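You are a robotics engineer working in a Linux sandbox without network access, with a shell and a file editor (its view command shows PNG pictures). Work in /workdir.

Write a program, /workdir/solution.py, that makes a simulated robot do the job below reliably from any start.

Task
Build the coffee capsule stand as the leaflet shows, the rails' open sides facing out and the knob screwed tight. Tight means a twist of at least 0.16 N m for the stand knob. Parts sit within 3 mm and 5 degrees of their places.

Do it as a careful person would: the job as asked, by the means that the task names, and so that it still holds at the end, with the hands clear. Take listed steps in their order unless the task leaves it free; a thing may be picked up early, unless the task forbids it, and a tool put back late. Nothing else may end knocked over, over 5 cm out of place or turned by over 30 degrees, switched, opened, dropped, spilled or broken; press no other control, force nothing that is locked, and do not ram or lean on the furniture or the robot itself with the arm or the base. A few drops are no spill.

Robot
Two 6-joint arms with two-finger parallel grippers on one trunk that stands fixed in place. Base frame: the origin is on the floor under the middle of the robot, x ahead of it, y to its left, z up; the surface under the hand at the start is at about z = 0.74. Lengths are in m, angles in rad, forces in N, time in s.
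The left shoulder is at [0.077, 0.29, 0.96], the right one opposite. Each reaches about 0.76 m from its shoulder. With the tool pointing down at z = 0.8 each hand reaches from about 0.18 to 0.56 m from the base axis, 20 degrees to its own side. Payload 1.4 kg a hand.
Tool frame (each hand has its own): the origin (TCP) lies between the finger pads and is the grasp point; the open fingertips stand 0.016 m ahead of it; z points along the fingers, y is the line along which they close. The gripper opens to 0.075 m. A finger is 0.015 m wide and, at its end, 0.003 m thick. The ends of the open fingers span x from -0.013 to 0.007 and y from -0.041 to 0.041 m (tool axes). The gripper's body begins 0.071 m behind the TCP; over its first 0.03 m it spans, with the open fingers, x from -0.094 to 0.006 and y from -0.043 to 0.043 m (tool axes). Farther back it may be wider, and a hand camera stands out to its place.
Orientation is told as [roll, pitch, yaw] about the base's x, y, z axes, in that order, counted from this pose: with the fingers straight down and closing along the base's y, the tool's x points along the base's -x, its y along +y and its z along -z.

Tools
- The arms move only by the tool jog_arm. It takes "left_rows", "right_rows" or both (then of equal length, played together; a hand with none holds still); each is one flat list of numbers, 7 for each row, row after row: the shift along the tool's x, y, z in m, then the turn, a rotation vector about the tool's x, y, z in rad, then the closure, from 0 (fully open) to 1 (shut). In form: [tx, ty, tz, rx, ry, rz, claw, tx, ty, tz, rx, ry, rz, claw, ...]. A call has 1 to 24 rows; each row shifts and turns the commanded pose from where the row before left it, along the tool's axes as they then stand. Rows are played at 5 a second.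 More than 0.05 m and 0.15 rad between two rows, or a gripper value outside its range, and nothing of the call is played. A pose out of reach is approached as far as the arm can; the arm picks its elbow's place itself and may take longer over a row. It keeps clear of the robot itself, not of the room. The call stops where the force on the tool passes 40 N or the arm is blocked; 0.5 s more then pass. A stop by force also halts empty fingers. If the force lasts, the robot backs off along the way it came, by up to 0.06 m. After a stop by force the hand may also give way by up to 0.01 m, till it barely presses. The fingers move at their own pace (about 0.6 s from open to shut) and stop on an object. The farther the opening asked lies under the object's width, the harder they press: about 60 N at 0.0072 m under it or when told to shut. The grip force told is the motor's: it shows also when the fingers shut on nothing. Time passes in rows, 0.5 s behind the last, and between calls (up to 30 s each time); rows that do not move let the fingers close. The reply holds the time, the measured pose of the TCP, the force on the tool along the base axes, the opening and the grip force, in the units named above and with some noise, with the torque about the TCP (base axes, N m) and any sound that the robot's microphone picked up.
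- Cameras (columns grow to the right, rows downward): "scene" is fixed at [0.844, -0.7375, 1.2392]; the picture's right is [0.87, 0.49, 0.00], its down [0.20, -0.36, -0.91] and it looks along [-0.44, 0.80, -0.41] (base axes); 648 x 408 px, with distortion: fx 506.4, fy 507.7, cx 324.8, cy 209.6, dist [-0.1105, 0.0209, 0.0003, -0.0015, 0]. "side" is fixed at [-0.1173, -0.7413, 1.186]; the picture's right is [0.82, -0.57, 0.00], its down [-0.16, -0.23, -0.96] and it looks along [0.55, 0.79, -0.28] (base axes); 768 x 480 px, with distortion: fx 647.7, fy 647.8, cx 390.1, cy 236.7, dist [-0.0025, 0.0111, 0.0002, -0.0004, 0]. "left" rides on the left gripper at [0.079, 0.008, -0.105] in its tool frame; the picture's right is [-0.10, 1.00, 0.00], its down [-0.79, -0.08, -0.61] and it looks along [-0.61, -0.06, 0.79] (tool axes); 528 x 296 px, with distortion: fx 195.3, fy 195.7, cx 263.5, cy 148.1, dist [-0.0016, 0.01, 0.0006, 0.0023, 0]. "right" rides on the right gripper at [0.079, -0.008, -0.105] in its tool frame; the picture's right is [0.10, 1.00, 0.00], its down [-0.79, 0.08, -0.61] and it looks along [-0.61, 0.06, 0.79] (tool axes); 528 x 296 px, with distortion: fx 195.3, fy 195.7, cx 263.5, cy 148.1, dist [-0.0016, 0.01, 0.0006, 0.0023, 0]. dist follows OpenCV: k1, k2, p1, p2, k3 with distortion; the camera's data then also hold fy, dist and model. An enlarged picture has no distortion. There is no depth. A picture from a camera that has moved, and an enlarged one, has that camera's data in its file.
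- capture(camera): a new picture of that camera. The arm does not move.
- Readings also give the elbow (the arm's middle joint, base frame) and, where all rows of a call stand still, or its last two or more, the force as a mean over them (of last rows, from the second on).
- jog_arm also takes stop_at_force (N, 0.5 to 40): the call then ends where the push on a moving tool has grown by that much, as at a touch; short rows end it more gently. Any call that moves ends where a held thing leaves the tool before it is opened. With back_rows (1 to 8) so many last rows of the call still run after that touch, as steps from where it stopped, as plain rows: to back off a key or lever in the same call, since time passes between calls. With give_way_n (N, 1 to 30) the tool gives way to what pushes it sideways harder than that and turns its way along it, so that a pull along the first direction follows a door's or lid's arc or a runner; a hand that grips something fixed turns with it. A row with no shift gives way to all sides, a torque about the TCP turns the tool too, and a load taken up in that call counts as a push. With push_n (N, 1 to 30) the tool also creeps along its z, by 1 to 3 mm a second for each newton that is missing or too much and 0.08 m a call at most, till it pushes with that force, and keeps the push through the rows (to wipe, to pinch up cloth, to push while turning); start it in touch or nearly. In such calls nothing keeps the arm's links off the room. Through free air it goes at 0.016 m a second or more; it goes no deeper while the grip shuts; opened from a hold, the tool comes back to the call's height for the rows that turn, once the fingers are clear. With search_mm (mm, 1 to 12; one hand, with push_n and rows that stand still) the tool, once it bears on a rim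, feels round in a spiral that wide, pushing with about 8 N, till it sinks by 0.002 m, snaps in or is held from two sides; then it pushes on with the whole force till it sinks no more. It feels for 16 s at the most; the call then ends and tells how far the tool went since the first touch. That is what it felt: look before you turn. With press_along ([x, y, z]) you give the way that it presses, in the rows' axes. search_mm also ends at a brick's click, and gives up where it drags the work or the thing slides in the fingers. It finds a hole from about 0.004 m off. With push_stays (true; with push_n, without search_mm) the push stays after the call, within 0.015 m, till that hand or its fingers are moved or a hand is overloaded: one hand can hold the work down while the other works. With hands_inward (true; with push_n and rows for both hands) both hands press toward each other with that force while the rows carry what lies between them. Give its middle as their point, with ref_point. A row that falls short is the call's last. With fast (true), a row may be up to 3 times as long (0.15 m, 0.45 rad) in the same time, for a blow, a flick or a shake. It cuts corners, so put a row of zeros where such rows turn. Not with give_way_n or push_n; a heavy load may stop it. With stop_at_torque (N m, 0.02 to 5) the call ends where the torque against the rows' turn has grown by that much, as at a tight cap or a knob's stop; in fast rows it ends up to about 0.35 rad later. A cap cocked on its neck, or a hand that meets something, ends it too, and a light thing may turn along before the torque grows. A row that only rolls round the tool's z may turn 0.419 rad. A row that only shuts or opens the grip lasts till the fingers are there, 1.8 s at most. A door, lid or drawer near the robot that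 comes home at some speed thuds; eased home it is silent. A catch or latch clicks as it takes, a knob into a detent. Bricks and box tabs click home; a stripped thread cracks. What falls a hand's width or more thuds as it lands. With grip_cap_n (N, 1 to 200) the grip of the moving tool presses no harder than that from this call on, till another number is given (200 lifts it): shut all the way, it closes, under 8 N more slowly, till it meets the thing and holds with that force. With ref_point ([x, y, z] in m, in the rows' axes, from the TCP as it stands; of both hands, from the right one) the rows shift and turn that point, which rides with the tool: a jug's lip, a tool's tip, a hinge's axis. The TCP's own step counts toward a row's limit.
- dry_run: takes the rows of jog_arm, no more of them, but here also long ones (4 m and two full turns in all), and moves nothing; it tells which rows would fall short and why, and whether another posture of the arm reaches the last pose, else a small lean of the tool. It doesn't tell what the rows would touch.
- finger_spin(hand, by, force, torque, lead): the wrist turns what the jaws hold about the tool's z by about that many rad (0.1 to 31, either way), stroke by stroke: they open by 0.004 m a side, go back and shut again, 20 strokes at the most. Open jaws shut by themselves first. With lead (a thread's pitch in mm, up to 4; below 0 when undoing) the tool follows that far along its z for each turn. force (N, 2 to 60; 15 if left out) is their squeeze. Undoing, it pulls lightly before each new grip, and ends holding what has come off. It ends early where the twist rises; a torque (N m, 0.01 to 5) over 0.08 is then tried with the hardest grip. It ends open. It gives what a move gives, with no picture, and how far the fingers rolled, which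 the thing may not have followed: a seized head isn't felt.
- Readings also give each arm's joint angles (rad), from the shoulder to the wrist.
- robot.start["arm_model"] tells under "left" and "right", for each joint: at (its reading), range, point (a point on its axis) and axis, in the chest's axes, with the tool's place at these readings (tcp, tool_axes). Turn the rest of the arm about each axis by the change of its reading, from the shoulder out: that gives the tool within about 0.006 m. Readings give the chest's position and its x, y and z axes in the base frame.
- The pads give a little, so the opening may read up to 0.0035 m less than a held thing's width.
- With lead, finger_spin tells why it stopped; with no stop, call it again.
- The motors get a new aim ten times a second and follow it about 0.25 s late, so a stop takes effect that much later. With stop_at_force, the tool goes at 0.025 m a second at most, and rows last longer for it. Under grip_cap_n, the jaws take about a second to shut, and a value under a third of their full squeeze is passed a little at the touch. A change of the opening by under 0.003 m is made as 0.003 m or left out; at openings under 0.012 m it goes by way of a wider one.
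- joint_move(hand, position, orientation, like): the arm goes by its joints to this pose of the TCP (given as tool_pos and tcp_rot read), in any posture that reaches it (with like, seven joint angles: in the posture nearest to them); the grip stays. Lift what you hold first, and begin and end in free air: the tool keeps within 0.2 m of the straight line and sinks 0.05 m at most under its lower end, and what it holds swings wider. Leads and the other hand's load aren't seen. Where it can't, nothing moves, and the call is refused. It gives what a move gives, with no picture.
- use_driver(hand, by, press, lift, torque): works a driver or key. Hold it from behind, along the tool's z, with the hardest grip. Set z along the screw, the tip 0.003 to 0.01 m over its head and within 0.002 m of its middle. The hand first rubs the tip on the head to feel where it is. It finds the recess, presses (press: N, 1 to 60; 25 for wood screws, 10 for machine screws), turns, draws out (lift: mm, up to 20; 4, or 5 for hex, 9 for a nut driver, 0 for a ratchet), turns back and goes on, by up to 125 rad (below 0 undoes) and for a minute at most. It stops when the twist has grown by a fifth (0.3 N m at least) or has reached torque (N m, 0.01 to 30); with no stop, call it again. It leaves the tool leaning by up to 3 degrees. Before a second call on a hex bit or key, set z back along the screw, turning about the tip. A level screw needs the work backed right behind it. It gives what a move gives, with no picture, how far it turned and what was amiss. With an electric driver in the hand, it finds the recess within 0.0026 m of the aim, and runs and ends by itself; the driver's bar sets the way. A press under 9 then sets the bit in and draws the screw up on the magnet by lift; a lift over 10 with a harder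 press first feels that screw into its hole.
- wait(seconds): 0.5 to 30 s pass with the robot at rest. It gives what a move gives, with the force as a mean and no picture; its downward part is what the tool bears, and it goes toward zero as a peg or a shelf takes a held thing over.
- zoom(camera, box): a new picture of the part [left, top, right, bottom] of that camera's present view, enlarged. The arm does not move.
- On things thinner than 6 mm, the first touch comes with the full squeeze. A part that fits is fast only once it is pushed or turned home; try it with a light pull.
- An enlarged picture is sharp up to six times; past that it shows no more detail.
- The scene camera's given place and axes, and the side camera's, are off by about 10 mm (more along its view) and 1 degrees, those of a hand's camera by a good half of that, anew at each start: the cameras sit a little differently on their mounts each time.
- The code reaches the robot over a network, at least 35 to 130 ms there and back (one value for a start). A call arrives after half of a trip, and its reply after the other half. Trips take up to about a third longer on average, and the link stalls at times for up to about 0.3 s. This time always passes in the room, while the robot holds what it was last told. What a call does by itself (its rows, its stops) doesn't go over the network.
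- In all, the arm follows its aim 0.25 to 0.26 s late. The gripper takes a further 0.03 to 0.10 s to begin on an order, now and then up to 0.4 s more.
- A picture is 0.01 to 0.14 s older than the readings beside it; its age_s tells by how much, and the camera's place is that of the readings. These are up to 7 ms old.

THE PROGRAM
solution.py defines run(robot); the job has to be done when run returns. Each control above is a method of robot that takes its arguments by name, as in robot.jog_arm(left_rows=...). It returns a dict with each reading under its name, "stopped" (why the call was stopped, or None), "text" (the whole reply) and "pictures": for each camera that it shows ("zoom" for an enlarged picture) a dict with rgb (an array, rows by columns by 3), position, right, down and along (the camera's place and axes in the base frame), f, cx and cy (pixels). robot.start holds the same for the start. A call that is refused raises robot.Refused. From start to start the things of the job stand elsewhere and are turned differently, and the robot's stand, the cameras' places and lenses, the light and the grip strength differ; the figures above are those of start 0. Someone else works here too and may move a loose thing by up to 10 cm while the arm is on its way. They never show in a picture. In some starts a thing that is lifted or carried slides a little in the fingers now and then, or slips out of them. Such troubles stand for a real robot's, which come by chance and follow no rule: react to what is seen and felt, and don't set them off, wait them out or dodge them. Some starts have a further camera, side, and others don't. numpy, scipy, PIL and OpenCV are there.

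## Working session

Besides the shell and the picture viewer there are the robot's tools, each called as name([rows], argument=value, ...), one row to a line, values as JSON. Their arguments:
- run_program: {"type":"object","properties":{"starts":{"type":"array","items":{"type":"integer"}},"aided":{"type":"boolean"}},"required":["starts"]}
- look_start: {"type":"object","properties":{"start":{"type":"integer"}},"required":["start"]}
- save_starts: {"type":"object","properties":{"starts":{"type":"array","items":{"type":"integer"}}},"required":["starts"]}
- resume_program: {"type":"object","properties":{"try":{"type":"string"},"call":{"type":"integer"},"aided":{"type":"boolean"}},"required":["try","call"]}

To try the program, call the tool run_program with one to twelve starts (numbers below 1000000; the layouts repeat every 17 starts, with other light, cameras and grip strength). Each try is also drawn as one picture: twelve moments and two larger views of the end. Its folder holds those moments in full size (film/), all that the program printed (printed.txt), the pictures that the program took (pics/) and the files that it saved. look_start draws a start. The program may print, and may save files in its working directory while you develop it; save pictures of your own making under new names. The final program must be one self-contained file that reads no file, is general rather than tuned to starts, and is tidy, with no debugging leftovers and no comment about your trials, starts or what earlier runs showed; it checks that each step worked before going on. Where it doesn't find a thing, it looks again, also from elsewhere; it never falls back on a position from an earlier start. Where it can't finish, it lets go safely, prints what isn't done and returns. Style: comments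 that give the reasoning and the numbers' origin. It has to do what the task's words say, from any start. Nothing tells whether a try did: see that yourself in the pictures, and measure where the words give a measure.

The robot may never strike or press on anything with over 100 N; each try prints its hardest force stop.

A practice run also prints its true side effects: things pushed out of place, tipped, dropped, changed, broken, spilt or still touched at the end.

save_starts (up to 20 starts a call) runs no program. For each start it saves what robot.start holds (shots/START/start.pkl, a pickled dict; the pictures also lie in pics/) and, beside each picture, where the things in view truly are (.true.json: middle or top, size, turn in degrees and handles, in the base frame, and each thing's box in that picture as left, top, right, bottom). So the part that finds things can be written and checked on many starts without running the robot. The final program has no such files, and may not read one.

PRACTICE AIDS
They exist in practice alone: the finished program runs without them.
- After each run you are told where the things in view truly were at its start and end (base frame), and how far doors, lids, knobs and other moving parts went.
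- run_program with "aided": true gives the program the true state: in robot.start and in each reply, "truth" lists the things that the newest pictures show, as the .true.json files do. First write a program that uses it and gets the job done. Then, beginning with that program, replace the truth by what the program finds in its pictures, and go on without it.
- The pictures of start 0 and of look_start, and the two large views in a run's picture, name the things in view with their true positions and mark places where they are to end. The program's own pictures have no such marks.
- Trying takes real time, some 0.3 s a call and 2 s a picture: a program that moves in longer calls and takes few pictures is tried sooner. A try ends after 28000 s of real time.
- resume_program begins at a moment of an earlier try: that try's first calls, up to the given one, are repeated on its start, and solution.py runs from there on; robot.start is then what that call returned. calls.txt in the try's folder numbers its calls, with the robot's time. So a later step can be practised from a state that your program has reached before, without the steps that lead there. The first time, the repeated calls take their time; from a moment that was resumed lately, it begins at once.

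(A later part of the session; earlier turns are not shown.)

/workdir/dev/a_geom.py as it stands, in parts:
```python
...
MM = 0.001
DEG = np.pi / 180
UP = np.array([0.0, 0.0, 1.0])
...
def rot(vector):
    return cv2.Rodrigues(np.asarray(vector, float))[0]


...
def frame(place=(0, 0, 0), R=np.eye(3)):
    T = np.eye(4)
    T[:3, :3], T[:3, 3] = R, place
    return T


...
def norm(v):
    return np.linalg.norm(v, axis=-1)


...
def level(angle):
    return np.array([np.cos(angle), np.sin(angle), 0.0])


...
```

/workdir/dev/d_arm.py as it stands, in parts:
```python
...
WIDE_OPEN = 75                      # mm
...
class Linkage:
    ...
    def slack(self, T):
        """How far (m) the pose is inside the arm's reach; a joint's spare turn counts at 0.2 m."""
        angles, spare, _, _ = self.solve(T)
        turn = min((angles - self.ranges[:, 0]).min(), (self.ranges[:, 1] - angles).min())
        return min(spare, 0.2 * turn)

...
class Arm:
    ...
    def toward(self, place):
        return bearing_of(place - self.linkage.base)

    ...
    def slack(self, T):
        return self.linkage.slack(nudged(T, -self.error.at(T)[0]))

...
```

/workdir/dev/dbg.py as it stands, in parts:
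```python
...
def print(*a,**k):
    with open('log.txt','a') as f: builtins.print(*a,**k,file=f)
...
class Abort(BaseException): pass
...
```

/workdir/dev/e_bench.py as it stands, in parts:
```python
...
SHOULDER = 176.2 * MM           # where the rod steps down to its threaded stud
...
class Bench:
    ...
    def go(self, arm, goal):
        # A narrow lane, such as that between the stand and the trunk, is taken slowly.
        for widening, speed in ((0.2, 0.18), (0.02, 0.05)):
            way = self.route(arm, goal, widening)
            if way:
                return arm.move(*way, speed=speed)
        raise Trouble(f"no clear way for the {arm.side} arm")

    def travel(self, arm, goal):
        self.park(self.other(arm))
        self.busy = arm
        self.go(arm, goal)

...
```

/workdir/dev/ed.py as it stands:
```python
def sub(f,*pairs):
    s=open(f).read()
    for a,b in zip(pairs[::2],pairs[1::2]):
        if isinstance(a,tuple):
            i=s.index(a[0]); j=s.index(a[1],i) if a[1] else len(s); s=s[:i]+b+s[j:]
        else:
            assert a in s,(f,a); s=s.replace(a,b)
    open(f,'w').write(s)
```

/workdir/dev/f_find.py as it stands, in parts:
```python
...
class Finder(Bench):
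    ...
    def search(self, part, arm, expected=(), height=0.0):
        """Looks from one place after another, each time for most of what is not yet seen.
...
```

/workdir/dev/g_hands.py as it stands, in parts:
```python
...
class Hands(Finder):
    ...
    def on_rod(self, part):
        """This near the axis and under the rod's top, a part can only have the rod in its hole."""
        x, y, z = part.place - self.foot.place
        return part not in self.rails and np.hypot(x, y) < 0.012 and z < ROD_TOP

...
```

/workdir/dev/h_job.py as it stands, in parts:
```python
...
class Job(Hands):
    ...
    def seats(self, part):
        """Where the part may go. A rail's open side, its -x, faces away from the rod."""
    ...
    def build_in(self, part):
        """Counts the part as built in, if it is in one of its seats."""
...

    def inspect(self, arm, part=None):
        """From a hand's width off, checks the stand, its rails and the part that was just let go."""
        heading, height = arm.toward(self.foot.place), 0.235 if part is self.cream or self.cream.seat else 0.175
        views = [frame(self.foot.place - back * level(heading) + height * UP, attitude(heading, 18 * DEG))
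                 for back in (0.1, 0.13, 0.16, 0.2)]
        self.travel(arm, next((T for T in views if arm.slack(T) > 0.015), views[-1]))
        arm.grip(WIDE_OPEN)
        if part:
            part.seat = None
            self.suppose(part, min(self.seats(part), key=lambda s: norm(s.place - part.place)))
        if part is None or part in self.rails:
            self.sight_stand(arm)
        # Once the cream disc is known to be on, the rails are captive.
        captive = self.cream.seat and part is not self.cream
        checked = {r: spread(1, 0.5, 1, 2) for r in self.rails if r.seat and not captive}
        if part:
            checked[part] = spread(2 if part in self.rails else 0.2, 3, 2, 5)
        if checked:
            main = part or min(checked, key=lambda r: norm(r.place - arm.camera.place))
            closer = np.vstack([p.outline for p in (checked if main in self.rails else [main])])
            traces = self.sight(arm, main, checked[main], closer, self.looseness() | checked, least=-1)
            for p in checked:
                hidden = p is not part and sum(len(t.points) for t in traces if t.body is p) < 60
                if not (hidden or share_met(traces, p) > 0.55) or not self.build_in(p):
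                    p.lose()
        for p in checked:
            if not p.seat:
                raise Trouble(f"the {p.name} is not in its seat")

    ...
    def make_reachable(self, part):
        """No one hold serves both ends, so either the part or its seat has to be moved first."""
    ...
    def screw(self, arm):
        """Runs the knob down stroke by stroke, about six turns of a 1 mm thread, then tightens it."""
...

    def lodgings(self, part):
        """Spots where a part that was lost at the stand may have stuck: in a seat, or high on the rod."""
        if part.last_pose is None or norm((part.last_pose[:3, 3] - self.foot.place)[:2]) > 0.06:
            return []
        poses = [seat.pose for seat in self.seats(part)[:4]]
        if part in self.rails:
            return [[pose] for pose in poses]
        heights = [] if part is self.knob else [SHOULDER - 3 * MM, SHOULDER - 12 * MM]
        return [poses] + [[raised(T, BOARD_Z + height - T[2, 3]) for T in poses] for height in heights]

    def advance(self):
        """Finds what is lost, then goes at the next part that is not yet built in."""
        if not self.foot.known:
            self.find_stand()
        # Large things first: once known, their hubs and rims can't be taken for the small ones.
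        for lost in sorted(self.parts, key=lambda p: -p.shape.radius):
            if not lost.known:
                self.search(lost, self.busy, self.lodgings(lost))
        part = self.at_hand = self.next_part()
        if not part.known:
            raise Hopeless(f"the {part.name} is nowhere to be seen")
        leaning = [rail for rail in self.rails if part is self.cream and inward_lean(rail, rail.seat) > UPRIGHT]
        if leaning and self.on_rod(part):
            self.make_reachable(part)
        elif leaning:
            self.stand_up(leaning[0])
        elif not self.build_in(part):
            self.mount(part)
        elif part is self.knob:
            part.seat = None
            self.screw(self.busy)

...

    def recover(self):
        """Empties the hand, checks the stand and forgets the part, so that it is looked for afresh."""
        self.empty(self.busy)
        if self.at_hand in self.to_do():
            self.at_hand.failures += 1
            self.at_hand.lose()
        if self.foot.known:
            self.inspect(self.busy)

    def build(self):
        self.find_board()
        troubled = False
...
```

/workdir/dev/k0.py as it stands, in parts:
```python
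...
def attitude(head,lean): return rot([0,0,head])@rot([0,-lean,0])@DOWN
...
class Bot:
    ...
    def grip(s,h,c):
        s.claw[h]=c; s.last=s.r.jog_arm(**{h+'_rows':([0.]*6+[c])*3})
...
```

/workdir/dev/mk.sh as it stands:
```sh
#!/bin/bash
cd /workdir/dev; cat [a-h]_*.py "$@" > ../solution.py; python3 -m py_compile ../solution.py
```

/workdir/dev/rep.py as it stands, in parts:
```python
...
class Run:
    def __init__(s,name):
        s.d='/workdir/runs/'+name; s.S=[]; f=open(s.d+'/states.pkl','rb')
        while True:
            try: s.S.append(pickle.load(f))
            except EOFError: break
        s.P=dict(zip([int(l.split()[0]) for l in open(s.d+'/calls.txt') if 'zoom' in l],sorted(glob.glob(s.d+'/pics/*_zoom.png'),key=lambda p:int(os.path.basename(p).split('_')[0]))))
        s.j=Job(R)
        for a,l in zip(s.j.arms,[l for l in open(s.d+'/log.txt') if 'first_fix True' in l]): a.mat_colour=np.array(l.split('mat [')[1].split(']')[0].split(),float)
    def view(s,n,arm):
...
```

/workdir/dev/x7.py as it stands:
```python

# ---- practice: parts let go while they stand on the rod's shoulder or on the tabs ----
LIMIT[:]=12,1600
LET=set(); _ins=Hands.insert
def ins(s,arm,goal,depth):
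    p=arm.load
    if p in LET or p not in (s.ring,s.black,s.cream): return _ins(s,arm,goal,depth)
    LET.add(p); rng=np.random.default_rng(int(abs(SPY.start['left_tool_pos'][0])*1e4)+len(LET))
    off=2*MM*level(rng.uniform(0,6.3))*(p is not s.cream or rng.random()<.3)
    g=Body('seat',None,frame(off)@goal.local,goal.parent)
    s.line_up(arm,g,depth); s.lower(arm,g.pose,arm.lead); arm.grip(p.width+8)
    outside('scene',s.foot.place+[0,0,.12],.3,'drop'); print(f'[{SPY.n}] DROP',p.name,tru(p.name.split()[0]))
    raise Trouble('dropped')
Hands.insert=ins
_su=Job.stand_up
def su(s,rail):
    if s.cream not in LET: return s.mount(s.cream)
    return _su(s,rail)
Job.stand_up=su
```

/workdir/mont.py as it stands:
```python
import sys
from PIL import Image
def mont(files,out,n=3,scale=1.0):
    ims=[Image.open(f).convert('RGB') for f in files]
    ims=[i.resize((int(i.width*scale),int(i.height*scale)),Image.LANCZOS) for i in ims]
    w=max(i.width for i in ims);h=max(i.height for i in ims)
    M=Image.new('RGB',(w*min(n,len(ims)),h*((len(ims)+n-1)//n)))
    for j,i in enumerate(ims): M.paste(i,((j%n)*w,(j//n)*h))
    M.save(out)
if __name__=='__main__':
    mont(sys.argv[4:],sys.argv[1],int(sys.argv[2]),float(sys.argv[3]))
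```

```bash
cd /workdir; for s in 1 4 8 12 15 16; do echo "== $s"; ./lg 036_start$s 400 | awk -F'[][]' '$2+0>=45 || !/^ *\[/' | grep -E "TROUBLE|DROP|search|Stopped|ABORT|put_aside|stand_up" | grep -v "TROUBLE dropped" | sed 's/<advance.*//' | cut -c1-150; done
```

```text
== 1
[74] DROP bearing [([0.41, -0.05, 0.772], 39.0, 0)]
[82] search bearing [408.9 -56.2 767.9] tilt 0.0 yaw 90 
[112] DROP black disc [([0.41, -0.05, 0.898], 120.0, 1)]
[120] search black disc [408.3 -56. 777.1] tilt 0.1 yaw 20 
[333] DROP cream disc [([0.41, -0.05, 0.923], -9.0, 4)]
[340] TROUBLE the rail is not in its seat inspect<recover<build
[344] TROUBLE the black disc is not where it should be sight<sight_stand<inspect<recover<build
[388] search rail [368.4 -51.2 847.8] tilt 1.2 yaw -11 (174s)
[546] search rail lost (458s)
[699] search rail lost (435s)
[851] search rail lost (347s)
[854] search cream disc [407.4 -55.6 911.8] tilt 4.3 yaw 171 
[854] TROUBLE the rail can't be taken where it lies plan_shove<shove<make_reachable<mount
[858] TROUBLE the black disc is not where it should be sight<sight_stand<inspect<recover<build
[863] search rail [368.5 -48.5 847.4] tilt 0.6 yaw -10 
[954] search rail lost (341s)
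[1042] search rail lost (357s)
[1125] search rail lost (268s)
Stopped, as the rail is nowhere to be seen. Not done: rail, rail, rail, rail, cream disc, knob
== 4
[62] DROP bearing [([0.46, -0.1, 0.772], 0.0, 0)]
[70] search bearing [ 461. -109.9 767.3] tilt 0.4 yaw 94 
[100] DROP black disc [([0.46, -0.1, 0.789], 101.0, 0)]
[108] search black disc [ 460.5 -109.8 777. ] tilt 0.1 yaw 11 
[331] DROP cream disc [([0.46, -0.1, 0.923], 72.0, 4)]
[338] TROUBLE the rail is not in its seat inspect<recover<build
[469] search rail lost (295s)
[597] search rail lost (343s)
[621] search cream disc [ 460.6 -110.6 910.8] tilt 4.2 yaw 72 (27s)
Stopped, as the rail is nowhere to be seen. Not done: rail, rail, cream disc, knob
== 8
[70] DROP bearing [([0.51, -0.05, 0.772], 135.0, 0)]
[78] search bearing [517.7 -40.1 767.3] tilt 0.1 yaw 63 
[116] DROP black disc [([0.51, -0.05, 0.789], -31.0, 0)]
[124] search black disc [517.4 -40.2 777.4] tilt 0.0 yaw 59 
[337] DROP cream disc [([0.51, -0.05, 0.924], -14.0, 5)]
[344] TROUBLE the rail is not in its seat inspect<recover<build
[348] TROUBLE the black disc is not where it should be sight<sight_stand<inspect<recover<build
[353] TROUBLE the rail is not in its seat inspect<recover<build
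[357] TROUBLE the black disc is not where it should be sight<sight_stand<inspect<recover<build
[531] search rail lost (575s)
[687] search rail lost (581s)
[847] search rail lost (609s)
[850] search cream disc [516.7 -39.7 912.3] tilt 4.9 yaw 166 
Stopped, as the rail is nowhere to be seen. Not done: rail, rail, rail, cream disc, knob
== 12
[68] DROP bearing [([0.461, 0.001, 0.929], 117.0, 18)]
[184] search bearing lost (25s)
Stopped, as the bearing is nowhere to be seen. Not done: bearing, black disc, rail, rail, rail, rail, cream disc, knob
== 15
[62] DROP bearing [([0.46, 0.0, 0.772], 89.0, 0)]
[70] search bearing [459.4 -7.3 767.8] tilt 0.2 yaw 3 
[105] DROP black disc [([0.46, 0.0, 0.789], -146.0, 0)]
[124] search black disc [458.8 -8. 776.9] tilt 0.2 yaw 34 (7s)
[346] DROP cream disc [([0.46, 0.001, 0.915], -99.0, 0)]
[353] TROUBLE the rail is not in its seat inspect<recover<build
[357] TROUBLE the black disc is not where it should be sight<sight_stand<inspect<recover<build
[362] TROUBLE the rail is not in its seat inspect<recover<build
[366] TROUBLE the black disc is not where it should be sight<sight_stand<inspect<recover<build
[394] search rail [462.9 33.5 848.3] tilt 1.5 yaw -100 (107s)
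[399] search rail [418.7 0. 845. ] tilt 0.4 yaw -10 
[554] search rail lost (265s)
[699] search rail lost (235s)
[714] search cream disc [458.8 -6.6 903.2] tilt 0.1 yaw 171 (15s)
[725] TROUBLE something is in the left hand's way settle<approach<grasp<make_reachable<mount
[730] TROUBLE the black disc is not where it should be sight<sight_stand<inspect<recover<build
[735] search rail [465.1 33.2 845.7] tilt 0.2 yaw 75 
[819] search rail lost (244s)
[905] search rail lost (213s)
[990] search rail lost (258s)
[1072] search rail lost (246s)
[1083] TROUBLE something is in the left hand's way settle<approach<grasp<make_reachable<mount
[1088] TROUBLE the black disc is not where it should be sight<sight_stand<inspect<recover<build
[1097] search rail [462.5 32.7 846.4] tilt 0.7 yaw -98 
[1184] search rail lost (210s)
[1275] search rail lost (246s)
[1367] search rail lost (273s)
[1453] search rail lost (248s)
Stopped, as the rail is nowhere to be seen. Not done: rail, rail, cream disc, knob
== 16
[63] put_aside . 
[78] TROUBLE the right arm stopped: stopped in row 6 (right hand): the held thing left the tool; the commanded pose is now the measured one play<move<
[89] search bearing [430.1 -47. 752.1] tilt 0.5 yaw -0 (3s)
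[120] DROP bearing [([0.51, -0.05, 0.772], 142.0, 0)]
[128] search bearing [513.6 -50. 767.6] tilt 0.2 yaw -2 
[160] DROP black disc [([0.512, -0.052, 0.941], 56.0, 6)]
[177] search black disc [512.7 -50.4 776.8] tilt 0.6 yaw 58 (5s)
[395] DROP cream disc [([0.518, -0.042, 0.945], -22.0, 38)]
[420] search cream disc [525.5 124.8 765.6] tilt 0.7 yaw -0 (30s)
[445] stand_up . (3s)
[456] TROUBLE the cream disc is not in the fingers check_grip<close_on<grasp<mount
[471] search cream disc [525.4 125.1 766. ] tilt 0.4 yaw -0 (9s)
[482] TROUBLE the cream disc is not in the fingers check_grip<close_on<grasp<mount
[497] search cream disc [525.3 124.9 766.2] tilt 0.4 yaw -0 (11s)
[507] TROUBLE the cream disc is not in the fingers check_grip<close_on<grasp<mount
[525] search cream disc [525.2 124.5 766.3] tilt 0.4 yaw -0 (14s)
[536] TROUBLE the cream disc is not in the fingers check_grip<close_on<grasp<mount
[554] search cream disc [525. 124.5 766.3] tilt 0.4 yaw -0 (17s)
[565] TROUBLE the cream disc is not in the fingers check_grip<close_on<grasp<mount
[580] search cream disc [525.2 124.8 766.2] tilt 0.4 yaw -0 (11s)
[591] TROUBLE the cream disc is not in the fingers check_grip<close_on<grasp<mount
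[606] search cream disc [525.1 124.6 766.3] tilt 0.4 yaw -0 (11s)
[617] TROUBLE the cream disc is not in the fingers check_grip<close_on<grasp<mount
[635] search cream disc [524.9 124.3 766.5] tilt 0.3 yaw -0 (13s)
[645] TROUBLE the cream disc is not in the fingers check_grip<close_on<grasp<mount
[660] search cream disc [525.2 124.5 766.2] tilt 0.4 yaw -0 (11s)
[670] TROUBLE the cream disc is not in the fingers check_grip<close_on<grasp<mount
ABORT
```

```bash
cd /workdir && grep -H -E "TROUBLE.*(held thing left|not in the fingers)" runs/*/log.txt | grep -v "036_start16.*close_on" | sed 's/runs\///;s/\/log.txt//;s/the commanded pose is now the measured one//;s/TROUBLE the//;s/arm stopped: stopped//;s/: the held thing left the tool;//;s/<advance.*//' | cut -c1-150; ls runs | wc -l
```

```text
011_start12:[380]  left  in row 4 (left hand)  _play<move<carry<mount
012_start8:[241]  left  in row 4 (left hand)  _play<move<travel<carry<set_down<put_aside<recover<build
013_start16:[58]  right  in row 5 (right hand)  play<move<travel<carry<mount
013_start28:[169]  left  in row 5 (left hand)  play<move<travel<carry<mount
013_start9:[83]  right  in row 4 (right hand)  play<move<rise<lift<carry<mount
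015_start18:[68]  bearing is not in the fingers check_grip<close_on<grasp<mount
015_start18:[89]  bearing is not in the fingers check_grip<close_on<grasp<mount
015_start18:[109]  bearing is not in the fingers check_grip<close_on<grasp<mount
015_start18:[129]  bearing is not in the fingers check_grip<close_on<grasp<mount
015_start18:[151]  bearing is not in the fingers check_grip<close_on<grasp<mount
015_start18:[171]  bearing is not in the fingers check_grip<close_on<grasp<mount
015_start18:[192]  bearing is not in the fingers check_grip<close_on<grasp<mount
015_start18:[212]  bearing is not in the fingers check_grip<close_on<grasp<mount
015_start18:[233]  bearing is not in the fingers check_grip<close_on<grasp<mount
015_start18:[254]  bearing is not in the fingers check_grip<close_on<grasp<mount
015_start18:[275]  bearing is not in the fingers check_grip<close_on<grasp<mount
015_start18:[296]  bearing is not in the fingers check_grip<close_on<grasp<mount
015_start18:[317]  bearing is not in the fingers check_grip<close_on<grasp<mount
015_start18:[341]  bearing is not in the fingers check_grip<close_on<grasp<mount
015_start18:[362]  bearing is not in the fingers check_grip<close_on<grasp<mount
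015_start18:[382]  bearing is not in the fingers check_grip<close_on<grasp<mount
015_start18:[402]  bearing is not in the fingers check_grip<close_on<grasp<mount
015_start18:[422]  bearing is not in the fingers check_grip<close_on<grasp<mount
015_start18:[442]  bearing is not in the fingers check_grip<close_on<grasp<mount
015_start18:[462]  bearing is not in the fingers check_grip<close_on<grasp<mount
015_start18:[482]  bearing is not in the fingers check_grip<close_on<grasp<mount
015_start18:[502]  bearing is not in the fingers check_grip<close_on<grasp<mount
015_start18:[522]  bearing is not in the fingers check_grip<close_on<grasp<mount
015_start18:[542]  bearing is not in the fingers check_grip<close_on<grasp<mount
015_start18:[562]  bearing is not in the fingers check_grip<close_on<grasp<mount
015_start18:[583]  bearing is not in the fingers check_grip<close_on<grasp<mount
015_start18:[604]  bearing is not in the fingers check_grip<close_on<grasp<mount
015_start18:[625]  bearing is not in the fingers check_grip<close_on<grasp<mount
015_start18:[646]  bearing is not in the fingers check_grip<close_on<grasp<mount
017_start34:[259]  right  in row 6 (right hand)  play<move<travel<carry<mount
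027_start103:[156]  right  in row 5 (right hand)  play<move<travel<carry<mount
027_start103:[576]  left  in row 5 (left hand)  play<move<travel<carry<mount
029_start113:[116]  left  in row 4 (left hand)  play<move<travel<carry<mount
029_start115:[55]  left  in row 4 (left hand)  play<move<rise<lift<carry<mount
029_start120:[321]  left  in row 6 (left hand)  play<move<travel<carry<mount
029_start121:[249]  right  in row 6 (right hand)  play<move<travel<carry<mount
029_start122:[429]  left  in row 6 (left hand)  play<move<travel<carry<mount
031_start120:[331]  left  in row 7 (left hand)  play<move<travel<carry<mount
032_start12:[678]  right  in row 6 (right hand)  play<move<go<travel<carry<carry<mount
032_start12:[967]  right  in row 9 (right hand)  play<move<swivel<put_aside<make_reachable<mount
032_start2:[75]  left  in row 4 (left hand)  play<move<go<travel<carry<carry<mount
033_start205:[430]  left  in row 4 (left hand)  play<move<rise<lift<carry<mount
033_start211:[302]  right  in row 7 (right hand)  play<move<go<travel<carry<mount
035_start14:[477]  right  in row 4 (right hand)  play<move<go<travel<lay_down<put_aside<make_reachable<mount
036_start16:[78]  right  in row 6 (right hand)  play<move<go<travel<carry<mount
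135
```

```bash
cd /workdir/dev && python3 - <<'E'
from ed import sub
sub('h_job.py',
('''    def inspect(self, arm, part=None):''','''        if part:
            part.seat = None
            self.suppose'''),
'''    def face_stand(self, arm, topped):
        """Takes the open hand to a hand's width off the stand; higher, if the cream disc may be on it."""
        heading, height = arm.toward(self.foot.place), 0.235 if topped else 0.175
        views = [frame(self.foot.place - back * level(heading) + height * UP, attitude(heading, 18 * DEG))
                 for back in (0.1, 0.13, 0.16, 0.2)]
        self.travel(arm, next((T for T in views if arm.slack(T) > 0.015), views[-1]))
        arm.grip(WIDE_OPEN)

    def inspect(self, arm, part=None):
        """Checks the stand, its rails and the part that was just let go."""
        self.face_stand(arm, part is self.cream or self.cream.seat)
''',
('''    def lodgings(self, part):''','''    def advance(self):'''),
'''    def lodgings(self, part):
        """Spots where a part that was lost at the stand may be: in a seat, or askew on the rod's shoulder."""
        if part.known or part.last_pose is None or norm((part.last_pose[:3, 3] - self.foot.place)[:2]) > 0.06:
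            return []
        poses = [seat.pose for seat in self.seats(part)]
        if part in self.rails:
            return [[pose] for pose in poses]
        caught = [frame(self.foot.place + (SHOULDER - 7 * MM) * UP, T[:3, :3] @ rot([0, 8 * DEG, 0])) for T in poses]
        return [poses[:4]] if part is self.knob else [poses[:4], caught]

''',
'''        if leaning and self.on_rod(part):
            self.make_reachable(part)
        elif leaning:
''','''        if leaning:
''',
'''    def recover(self):
''','''    def uncover(self):
        """A cream disc that was lost over the rails may hide them. Unless it is in its seat, it comes off."""
        cream = self.cream
        self.face_stand(self.busy, topped=True)
        if self.search(cream, self.busy, self.lodgings(cream)) and self.on_rod(cream):
            if not (all(rail.seat for rail in self.rails) and self.build_in(cream)):
                self.make_reachable(cream)

    def recover(self):
''',
'''        if self.foot.known:
            self.inspect(self.busy)
''','''        if self.foot.known:
            if self.lodgings(self.cream):
                self.uncover()
            self.inspect(self.busy)
''')
sub('x7.py',"LIMIT[:]=12,1600","LIMIT[:]=7,1100\n_search=Finder.search\ndef search(s,p,*a,**k):\n    if not _search(s,p,*a,**k): raise Abort()\n    return True\nFinder.search=search\ndef screw(s,arm): print('REACHED SCREW'); raise Abort()\nJob.screw=screw")
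E
./mk.sh && python3 lint.py; ./mk.sh dbg.py x7.py; cd ..; python3 mont.py v/a.png 1 1 runs/036_start1/d/0340.png runs/036_start12/d/0073.png runs/036_start16/d/0449.png 2>&1 | tail -1; ls runs/036_start12/d | head -20 | tr '\n' ' '; ls runs/036_start16/d | grep 04 | tr '\n' ' '
```

```text
lines 2419 long []
0008.png 0010.png 0016.png 0018.png 0022.png 0032.png 0042.png 0045.png 0052.png 0055.png 0060.png 0073.png 0081.png 0089.png 0097.png 0104.png 0110.png 0118.png 0126.png 0136.png 0040.png 0043.png 0049.png 0400.png 0402.png 0414.png 0424.png 0428.png 0443.png 0445.png 0449.png 0452.png 0461.png 0463.png 0469.png 0475.png 0478.png 0487.png 0489.png 0495.png 0604.png 
```

View /workdir/v/a.png

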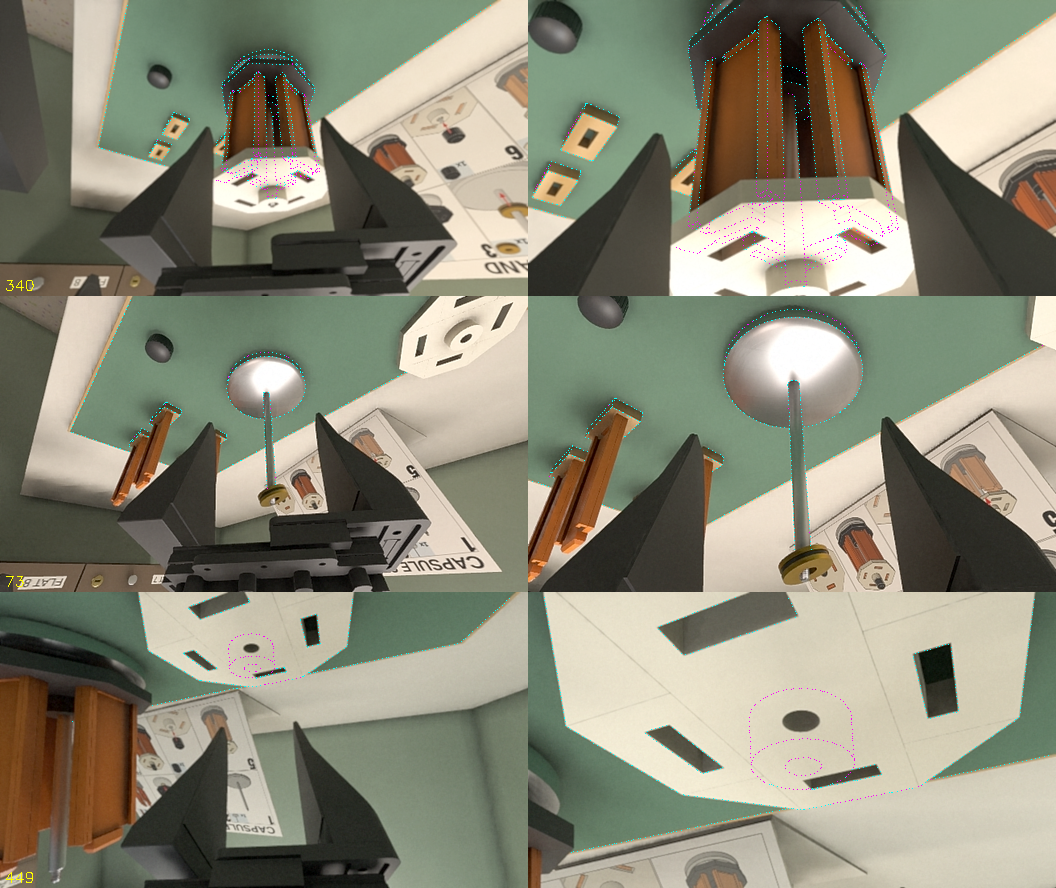

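run_program(starts=[1,8,12,15], aided=true)

```text
start 1: the program ran to its end; ended at 549 s after 538 calls; force stops 0; side effects: none; picture: runs/037_start1/film.png
truly, at the start (base frame, m): thrust bearing middle [0.355, 0.085, 0.756], turned 68.0 degrees; black stand disc middle [0.241, 0.007, 0.764], turned -177.0 degrees; capsule rail middle [0.428, -0.22, 0.821], turned -90.0 degrees; capsule rail middle [0.428, -0.32, 0.821], turned -90.0 degrees; capsule rail middle [0.328, -0.22, 0.821], turned -90.0 degrees; capsule rail middle [0.328, -0.32, 0.821], turned -90.0 degrees; cream stand disc middle [0.519, 0.2, 0.764], turned 68.0 degrees; stand knob middle [0.277, -0.123, 0.763], turned -122.0 degrees; capsule stand foot middle [0.41, -0.05, 0.845], turned -90.0 degrees; green work board middle [0.38, -0.05, 0.752], turned -90.0 degrees
truly, at the end (base frame, m): thrust bearing middle [0.41, -0.05, 0.772], turned 36.0 degrees; black stand disc middle [0.41, -0.05, 0.789], turned -98.0 degrees; capsule rail middle [0.416, -0.008, 0.845], turned 171.0 degrees; capsule rail middle [0.404, -0.091, 0.845], turned -8.0 degrees; capsule rail middle [0.451, -0.056, 0.845], turned 82.0 degrees; capsule rail middle [0.368, -0.043, 0.845], turned -99.0 degrees; cream stand disc middle [0.41, -0.05, 0.915], turned -8.0 degrees; stand knob middle [0.41, -0.05, 0.946], turned -149.0 degrees; capsule stand foot middle [0.41, -0.05, 0.845], turned -90.0 degrees; letter box door of flat 8 middle [0.242, -0.646, 1.007], turned to 0.0 degrees (shut 0.0, open 88.0); letter flap of flat 8 middle [0.242, -0.646, 1.04], turned to -0.0 degrees (shut 0.0, open 80.0); green work board middle [0.38, -0.05, 0.752], turned -90.0 degrees; letter box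 lock of flat 7 middle [0.412, -0.66, 0.99], turned to 0.0 degrees (shut 0.0, open 90.0); letter box door of flat 6 middle [0.242, -0.646, 1.132], turned to 0.0 degrees (shut 0.0, open 88.0); letter flap of flat 6 middle [0.242, -0.646, 1.165], turned to -0.0 degrees (shut 0.0, open 80.0); letter box lock of flat 8 middle [0.142, -0.66, 0.99], turned to 0.0 degrees (shut 0.0, open 90.0)
truly, parts that move: letter box door of flat 8 turns from 0 (shut) to 88 (open) degrees: 0 at the start, 0 to 0 on the way, 0 at the end; letter flap of flat 8 turns from 0 (shut) to 80 (open) degrees: -0 at the start, -0 to -0 on the way, -0 at the end; letter box door of flat 6 turns from 0 (shut) to 88 (open) degrees: 0 at the start, 0 to 0 on the way, 0 at the end; letter flap of flat 6 turns from 0 (shut) to 80 (open) degrees: -0 at the start, -0 to -0 on the way, -0 at the end; letter box lock of flat 7 turns from 0 (shut) to 90 (open) degrees: 0 at the start, 0 to 0 on the way, 0 at the end; letter box lock of flat 8 turns from 0 (shut) to 90 (open) degrees: 0 at the start, 0 to 0 on the way, 0 at the end; letter box lock of flat 5 turns from 0 (shut) to 90 (open) degrees: 0 at the start, 0 to 0 on the way, 0 at the end; letter box door of flat 7 turns from 0 (shut) to 88 (open) degrees: 0 at the start, 0 to 0 on the way, 0 at the end

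start 8: the program ran to its end; ended at 562 s after 546 calls; force stops 0; side effects: none; picture: runs/037_start8/film.png
truly, at the start (base frame, m): thrust bearing middle [0.327, -0.037, 0.756], turned 162.0 degrees; black stand disc middle [0.426, 0.264, 0.764], turned 10.0 degrees; capsule rail middle [0.528, -0.22, 0.821], turned -90.0 degrees; capsule rail middle [0.528, -0.32, 0.821], turned -90.0 degrees; capsule rail middle [0.428, -0.22, 0.821], turned -90.0 degrees; capsule rail middle [0.428, -0.32, 0.821], turned -90.0 degrees; cream stand disc middle [0.622, 0.115, 0.764], turned 35.0 degrees; stand knob middle [0.372, 0.05, 0.763], turned -14.0 degrees; letter box lock of flat 8 middle [0.242, -0.66, 0.99], turned to 0.0 degrees (shut 0.0, open 90.0); letter flap of flat 8 middle [0.342, -0.646, 1.04], turned to -0.0 degrees (shut 0.0, open 80.0); letter box door of flat 8 middle [0.342, -0.646, 1.007], turned to 0.0 degrees (shut 0.0, open 88.0); letter box door of flat 6 middle [0.342, -0.646, 1.132], turned to 0.0 degrees (shut 0.0, open 88.0); green work board middle [0.48, -0.05, 0.752], turned -90.0 degrees; capsule stand foot middle [0.51, -0.05, 0.845], turned -90.0 degrees; letter box door of flat 7 middle [0.612, -0.646, 1.007], turned to 0.0 degrees (shut 0.0, open 88.0)
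truly, at the end (base frame, m): thrust bearing middle [0.51, -0.05, 0.772], turned 167.0 degrees; black stand disc middle [0.51, -0.05, 0.789], turned 76.0 degrees; capsule rail middle [0.52, -0.01, 0.845], turned 166.0 degrees; capsule rail middle [0.5, -0.09, 0.845], turned -14.0 degrees; capsule rail middle [0.55, -0.06, 0.845], turned 76.0 degrees; capsule rail middle [0.47, -0.04, 0.845], turned -105.0 degrees; cream stand disc middle [0.51, -0.05, 0.915], turned -14.0 degrees; stand knob middle [0.51, -0.05, 0.946], turned -103.0 degrees; capsule stand foot middle [0.51, -0.05, 0.845], turned -90.0 degrees; green work board middle [0.48, -0.05, 0.752], turned -90.0 degrees; capsule stand leaflet middle [0.87, 0.028, 0.873], turned -103.0 degrees
truly, parts that move: letter box lock of flat 8 turns from 0 (shut) to 90 (open) degrees: 0 at the start, 0 to 0 on the way, 0 at the end; letter flap of flat 8 turns from 0 (shut) to 80 (open) degrees: -0 at the start, -0 to -0 on the way, -0 at the end; letter box door of flat 8 turns from 0 (shut) to 88 (open) degrees: 0 at the start, 0 to 0 on the way, 0 at the end; letter box door of flat 6 turns from 0 (shut) to 88 (open) degrees: 0 at the start, 0 to 0 on the way, 0 at the end; letter box door of flat 7 turns from 0 (shut) to 88 (open) degrees: 0 at the start, 0 to 0 on the way, 0 at the end; letter flap of flat 6 turns from 0 (shut) to 80 (open) degrees: -0 at the start, -0 to -0 on the way, -0 at the end; letter box lock of flat 7 turns from 0 (shut) to 90 (open) degrees: 0 at the start, 0 to 0 on the way, 0 at the end; letter flap of flat 7 turns from 0 (shut) to 80 (open) degrees: -0 at the start, -0 to -0 on the way, -0 at the end

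start 12: the program ran to its end; ended at 640 s after 612 calls; force stops 0; side effects: none; picture: runs/037_start12/film.png
truly, at the start (base frame, m): thrust bearing middle [0.381, 0.146, 0.756], turned 109.0 degrees; black stand disc middle [0.339, 0.338, 0.764], turned -28.0 degrees; capsule rail middle [0.478, -0.17, 0.821], turned -90.0 degrees; capsule rail middle [0.478, -0.27, 0.821], turned -90.0 degrees; capsule rail middle [0.378, -0.17, 0.821], turned -90.0 degrees; capsule rail middle [0.378, -0.27, 0.821], turned -90.0 degrees; cream stand disc middle [0.555, 0.231, 0.764], turned -18.0 degrees; stand knob middle [0.318, -0.05, 0.763], turned -132.0 degrees; capsule stand foot middle [0.46, 0.0, 0.845], turned -90.0 degrees; green work board middle [0.43, 0.0, 0.752], turned -90.0 degrees
truly, at the end (base frame, m): thrust bearing middle [0.46, 0.0, 0.772], turned 57.0 degrees; black stand disc middle [0.46, 0.0, 0.789], turned -7.0 degrees; capsule rail middle [0.465, 0.042, 0.845], turned 172.0 degrees; capsule rail middle [0.457, -0.032, 0.846], turned -7.0 degrees; capsule rail middle [0.502, -0.004, 0.845], turned 82.0 degrees; capsule rail middle [0.419, 0.006, 0.845], turned -99.0 degrees; cream stand disc middle [0.555, 0.231, 0.764], turned -18.0 degrees; stand knob middle [0.318, -0.05, 0.763], turned -132.0 degrees; letter box door of flat 8 middle [0.292, -0.596, 1.007], turned to 0.0 degrees (shut 0.0, open 88.0); letter flap of flat 8 middle [0.292, -0.596, 1.04], turned to -0.0 degrees (shut 0.0, open 80.0); letter box door of flat 6 middle [0.292, -0.596, 1.132], turned to 0.0 degrees (shut 0.0, open 88.0); capsule stand foot middle [0.46, 0.0, 0.845], turned -90.0 degrees; letter box lock of flat 7 middle [0.462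, -0.61, 0.99], turned to 0.0 degrees (shut 0.0, open 90.0); green work board middle [0.43, 0.0, 0.752], turned -90.0 degrees; letter box door of flat 7 middle [0.562, -0.596, 1.007], turned to 0.0 degrees (shut 0.0, open 88.0); letter flap of flat 7 middle [0.562, -0.596, 1.04], turned to -0.0 degrees (shut 0.0, open 80.0)
truly, parts that move: letter box door of flat 8 turns from 0 (shut) to 88 (open) degrees: 0 at the start, 0 to 0 on the way, 0 at the end; letter box door of flat 6 turns from 0 (shut) to 88 (open) degrees: 0 at the start, 0 to 0 on the way, 0 at the end; letter box lock of flat 7 turns from 0 (shut) to 90 (open) degrees: 0 at the start, 0 to 0 on the way, 0 at the end; letter box door of flat 7 turns from 0 (shut) to 88 (open) degrees: 0 at the start, 0 to 0 on the way, 0 at the end; letter flap of flat 7 turns from 0 (shut) to 80 (open) degrees: -0 at the start, -0 to -0 on the way, -0 at the end; letter flap of flat 8 turns from 0 (shut) to 80 (open) degrees: -0 at the start, -0 to -0 on the way, -0 at the end; letter box lock of flat 8 turns from 0 (shut) to 90 (open) degrees: 0 at the start, 0 to 0 on the way, 0 at the end; letter box lock of flat 5 turns from 0 (shut) to 90 (open) degrees: 0 at the start, 0 to 0 on the way, 0 at the end

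start 15: the program ran to its end; ended at 522 s after 515 calls; force stops 0; side effects: none; picture: runs/037_start15/film.png
truly, at the start (base frame, m): thrust bearing middle [0.377, 0.15, 0.756], turned 86.0 degrees; black stand disc middle [0.346, 0.319, 0.764], turned -76.0 degrees; capsule rail middle [0.478, -0.17, 0.821], turned -90.0 degrees; capsule rail middle [0.478, -0.27, 0.821], turned -90.0 degrees; capsule rail middle [0.378, -0.17, 0.821], turned -90.0 degrees; capsule rail middle [0.378, -0.27, 0.821], turned -90.0 degrees; cream stand disc middle [0.578, 0.16, 0.764], turned -105.0 degrees; stand knob middle [0.356, 0.035, 0.763], turned 113.0 degrees; capsule stand foot middle [0.46, 0.0, 0.845], turned -90.0 degrees; green work board middle [0.43, 0.0, 0.752], turned -90.0 degrees; letter box door of flat 8 middle [0.292, -0.596, 1.007], turned to 0.0 degrees (shut 0.0, open 88.0); letter flap of flat 8 middle [0.292, -0.596, 1.04], turned to -0.0 degrees (shut 0.0, open 80.0); letter box door of flat 6 middle [0.292, -0.596, 1.132], turned to 0.0 degrees (shut 0.0, open 88.0)
truly, at the end (base frame, m): thrust bearing middle [0.461, 0.001, 0.772], turned 74.0 degrees; black stand disc middle [0.46, 0.001, 0.789], turned -7.0 degrees; capsule rail middle [0.466, 0.042, 0.845], turned 173.0 degrees; capsule rail middle [0.456, -0.041, 0.845], turned -7.0 degrees; capsule rail middle [0.502, -0.004, 0.845], turned 82.0 degrees; capsule rail middle [0.419, 0.006, 0.845], turned -98.0 degrees; cream stand disc middle [0.461, 0.001, 0.915], turned -97.0 degrees; stand knob middle [0.46, 0.0, 0.946], turned 47.0 degrees; letter box door of flat 8 middle [0.292, -0.596, 1.007], turned to 0.0 degrees (shut 0.0, open 88.0); letter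 flap of flat 8 middle [0.292, -0.596, 1.04], turned to -0.0 degrees (shut 0.0, open 80.0); capsule stand foot middle [0.46, 0.0, 0.845], turned -90.0 degrees; letter box door of flat 6 middle [0.292, -0.596, 1.132], turned to 0.0 degrees (shut 0.0, open 88.0); green work board middle [0.43, 0.0, 0.752], turned -90.0 degrees; letter box lock of flat 7 middle [0.462, -0.61, 0.99], turned to 0.0 degrees (shut 0.0, open 90.0); letter box door of flat 7 middle [0.562, -0.596, 1.007], turned to 0.0 degrees (shut 0.0, open 88.0); letter flap of flat 7 middle [0.562, -0.596, 1.04], turned to -0.0 degrees (shut 0.0, open 80.0)
truly, parts that move: letter box door of flat 8 turns from 0 (shut) to 88 (open) degrees: 0 at the start, 0 to 0 on the way, 0 at the end; letter flap of flat 8 turns from 0 (shut) to 80 (open) degrees: -0 at the start, -0 to -0 on the way, -0 at the end; letter box door of flat 6 turns from 0 (shut) to 88 (open) degrees: 0 at the start, 0 to 0 on the way, 0 at the end; letter box door of flat 7 turns from 0 (shut) to 88 (open) degrees: 0 at the start, 0 to 0 on the way, 0 at the end; letter box lock of flat 7 turns from 0 (shut) to 90 (open) degrees: 0 at the start, 0 to 0 on the way, 0 at the end; letter box lock of flat 8 turns from 0 (shut) to 90 (open) degrees: 0 at the start, 0 to 0 on the way, 0 at the end; letter box lock of flat 5 turns from 0 (shut) to 90 (open) degrees: 0 at the start, 0 to 0 on the way, 0 at the end; letter flap of flat 7 turns from 0 (shut) to 80 (open) degrees: -0 at the start, -0 to -0 on the way, -0 at the end
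```

```bash
cd /workdir; cat > lg4 <<'E'
#!/bin/bash
# lg4 BATCH : events only
for d in /workdir/runs/$1_start*; do r=$(basename $d); echo "== $r"; /workdir/lg $r 400 | awk -F'[][]' '$2+0>=56 || !/^ *\[/ || /TROUBLE/' | grep -E "TROUBLE|DROP|search|Stopped|ABORT|put_aside|shove|REACHED|built" | grep -v "TROUBLE dropped" | sed 's/<advance.*//;s/; the commanded pose is now the measured one//' | cut -c1-150; done
E
chmod +x lg4; ./lg4 037; ./lg 037_start12 160 | grep -v sits | tail -42
```

```text
== 037_start1
[70] DROP bearing [([0.41, -0.05, 0.772], 39.0, 0)]
[78] search bearing [409. -57.3 767.8] tilt 0.0 yaw -0 
[113] DROP black disc [([0.41, -0.05, 0.789], 121.0, 0)]
[121] search black disc [408.8 -57.2 777.5] tilt 0.2 yaw 31 
[345] DROP cream disc [([0.41, -0.05, 0.923], -9.0, 4)]
[350] search cream disc [408.9 -56.9 912. ] tilt 4.4 yaw -9 
[364] TROUBLE the cream disc does not come off the rod lift<put_aside<make_reachable<uncover<recover<build
[380] put_aside . 
[389] search cream disc [319.8 155.1 752. ] tilt 0.0 yaw 15 
REACHED SCREW
ABORT
== 037_start12
[47] TROUBLE something is in the left hand's way settle<grasp<make_reachable<mount
[57] search bearing [379.7 143. 761.2] tilt 179.3 yaw -147 
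[73] shove . 
[76] search bearing [367.8 98.6 752. ] tilt 0.2 yaw 0 
[93] TROUBLE something is in the left hand's way settle<line_up<ins<mount
[107] put_aside . 
[118] search bearing [312.8 118.5 752.1] tilt 0.4 yaw -21 
[187] TROUBLE something is in the left hand's way settle<line_up<ins<mount
[204] put_aside . 
[214] search black disc [366.4 149.3 752.2] tilt 0.2 yaw -12 
[516] TROUBLE something is in the left hand's way settle<grasp<mount<su
[532] search cream disc [553.7 228.1 752. ] tilt 0.0 yaw 72 (8s)
[540] TROUBLE something is in the left hand's way settle<grasp<mount<su
[556] search cream disc [553.7 227.9 752.1] tilt 0.1 yaw 72 (9s)
[564] TROUBLE something is in the left hand's way settle<grasp<mount<su
[580] search cream disc [553.7 228.2 752. ] tilt 0.1 yaw 72 (10s)
[588] TROUBLE something is in the left hand's way settle<grasp<mount<su
[604] search cream disc [553.6 226.9 752.1] tilt 0.1 yaw 72 (9s)
[612] TROUBLE something is in the left hand's way settle<grasp<mount<su
ABORT
== 037_start15
[60] DROP bearing [([0.46, 0.001, 0.772], 77.0, 0)]
[68] search bearing [458.9 -6.7 767.9] tilt 0.2 yaw 86 
[102] DROP black disc [([0.464, -0.004, 0.941], -156.0, 28)]
[120] search black disc [458.7 -7. 776.3] tilt 0.6 yaw 14 (12s)
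[358] DROP cream disc [([0.461, 0.0, 0.925], -97.0, 0)]
[363] search cream disc [458.7 -6.4 913.4] tilt 0.3 yaw 83 
[392] put_aside . 
REACHED SCREW
ABORT
== 037_start8
[42] TROUBLE the bearing is not where it should be sight<grasp<mount
[84] DROP bearing [([0.51, -0.05, 0.772], 169.0, 0)]
[92] search bearing [517.6 -39.7 767.5] tilt 0.1 yaw 63 
[126] DROP black disc [([0.511, -0.05, 0.789], -35.0, 0)]
[136] search black disc [517.7 -39.5 777.5] tilt 0.1 yaw 55 (5s)
[372] DROP cream disc [([0.51, -0.05, 0.923], -14.0, 4)]
[377] search cream disc [517.9 -39.3 911.5] tilt 4.3 yaw -14 
[388] TROUBLE the cream disc does not come off the rod lift<put_aside<make_reachable<uncover<recover<build
[404] put_aside . (3s)
[413] search cream disc [488.8 142.6 752. ] tilt 0.0 yaw 1 
REACHED SCREW
ABORT
[270] lower 0.3 r lead [2.2 2.3 2.4] gap 29.1 
[280] lower -0.5 r lead [ 0.2 2.2 -0.3] gap 29.1 
[288] inspect black disc [459.1 -2.9 777. ] tilt 0.1 yaw -25 
[288] plan rail right lean 35 z 22 from 0 to slot 65 
[303] grasp r lead [0.2 0.9 1.4] gap 51.8 off [ 0.9 0.4 0.1 -0. -0.1 -0.1] 
[331] lower 1.6 r lead [-1.5 1. -8.7] gap 51.8 
[335] turn_carousel -74 r lead [-0.4 1.5 -1.6] gap 51.8 
[345] inspect rail [416.9 1.9 844.1] tilt 2.7 yaw -7 
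[345] plan rail right lean 40 z 22 from 0 to slot 83 
[359] grasp r lead [-0.1 0.4 -0.2] gap 51.8 off [-1.6 1.3 -0.2 0.1 -0.1 0.2] 
[389] lower 2.0 r lead [ 1.6 1. -6. ] gap 51.8 
[393] turn_carousel -92 r lead [-0.1 0.8 -1.8] gap 51.8 
[403] inspect rail [418. 3.4 845.1] tilt 2.8 yaw -6 
[403] plan rail right lean 40 z 22 from 0 to slot 84 
[415] grasp r lead [-1.6 0.8 1. ] gap 52.1 off [-0.8 -0.4 -0.1 0.1 -0.2 0. ] 
[444] lower 1.0 r lead [ 2. 3.2 -5.8] gap 51.8 
[448] turn_carousel -93 r lead [ 0.6 -0.5 -3.2] gap 51.8 
[458] inspect rail [418.9 1.6 845.7] tilt 0.1 yaw -7 
[458] plan rail right lean 40 z 22 from 0 to slot 83 
[472] grasp r lead [-2. -0.5 -0.7] gap 51.8 off [-0.7 0.3 -0.7 0. -0.2 -0.5] 
[495] lower 2.4 r lead [ 2.7 1.8 -6.3] gap 51.8 
[507] inspect rail [455.5 -33. 845.6] tilt 9.1 yaw 83 
[507] plan cream disc left lean 40 z 21 from 12 to seat -67 
[516] TROUBLE something is in the left hand's way settle<grasp<mount<su<advance<build
[523] inspect stand 
[532] search cream disc [553.7 228.1 752. ] tilt 0.0 yaw 72 (8s)
[532] plan cream disc left lean 40 z 21 from -33 to seat -22 
[540] TROUBLE something is in the left hand's way settle<grasp<mount<su<advance<build
[547] inspect stand 
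[556] search cream disc [553.7 227.9 752.1] tilt 0.1 yaw 72 (9s)
[556] plan cream disc left lean 45 z 21 from -3 to seat -82 
[564] TROUBLE something is in the left hand's way settle<grasp<mount<su<advance<build
[571] inspect stand 
[580] search cream disc [553.7 228.2 752. ] tilt 0.1 yaw 72 (10s)
[580] plan cream disc left lean 40 z 21 from 27 to seat -52 
[588] TROUBLE something is in the left hand's way settle<grasp<mount<su<advance<build
[595] inspect stand 
[604] search cream disc [553.6 226.9 752.1] tilt 0.1 yaw 72 (9s)
[604] plan cream disc left lean 40 z 21 from -18 to seat -7 
[612] TROUBLE something is in the left hand's way settle<grasp<mount<su<advance<build
ABORT
cpu 129 wall 878
```

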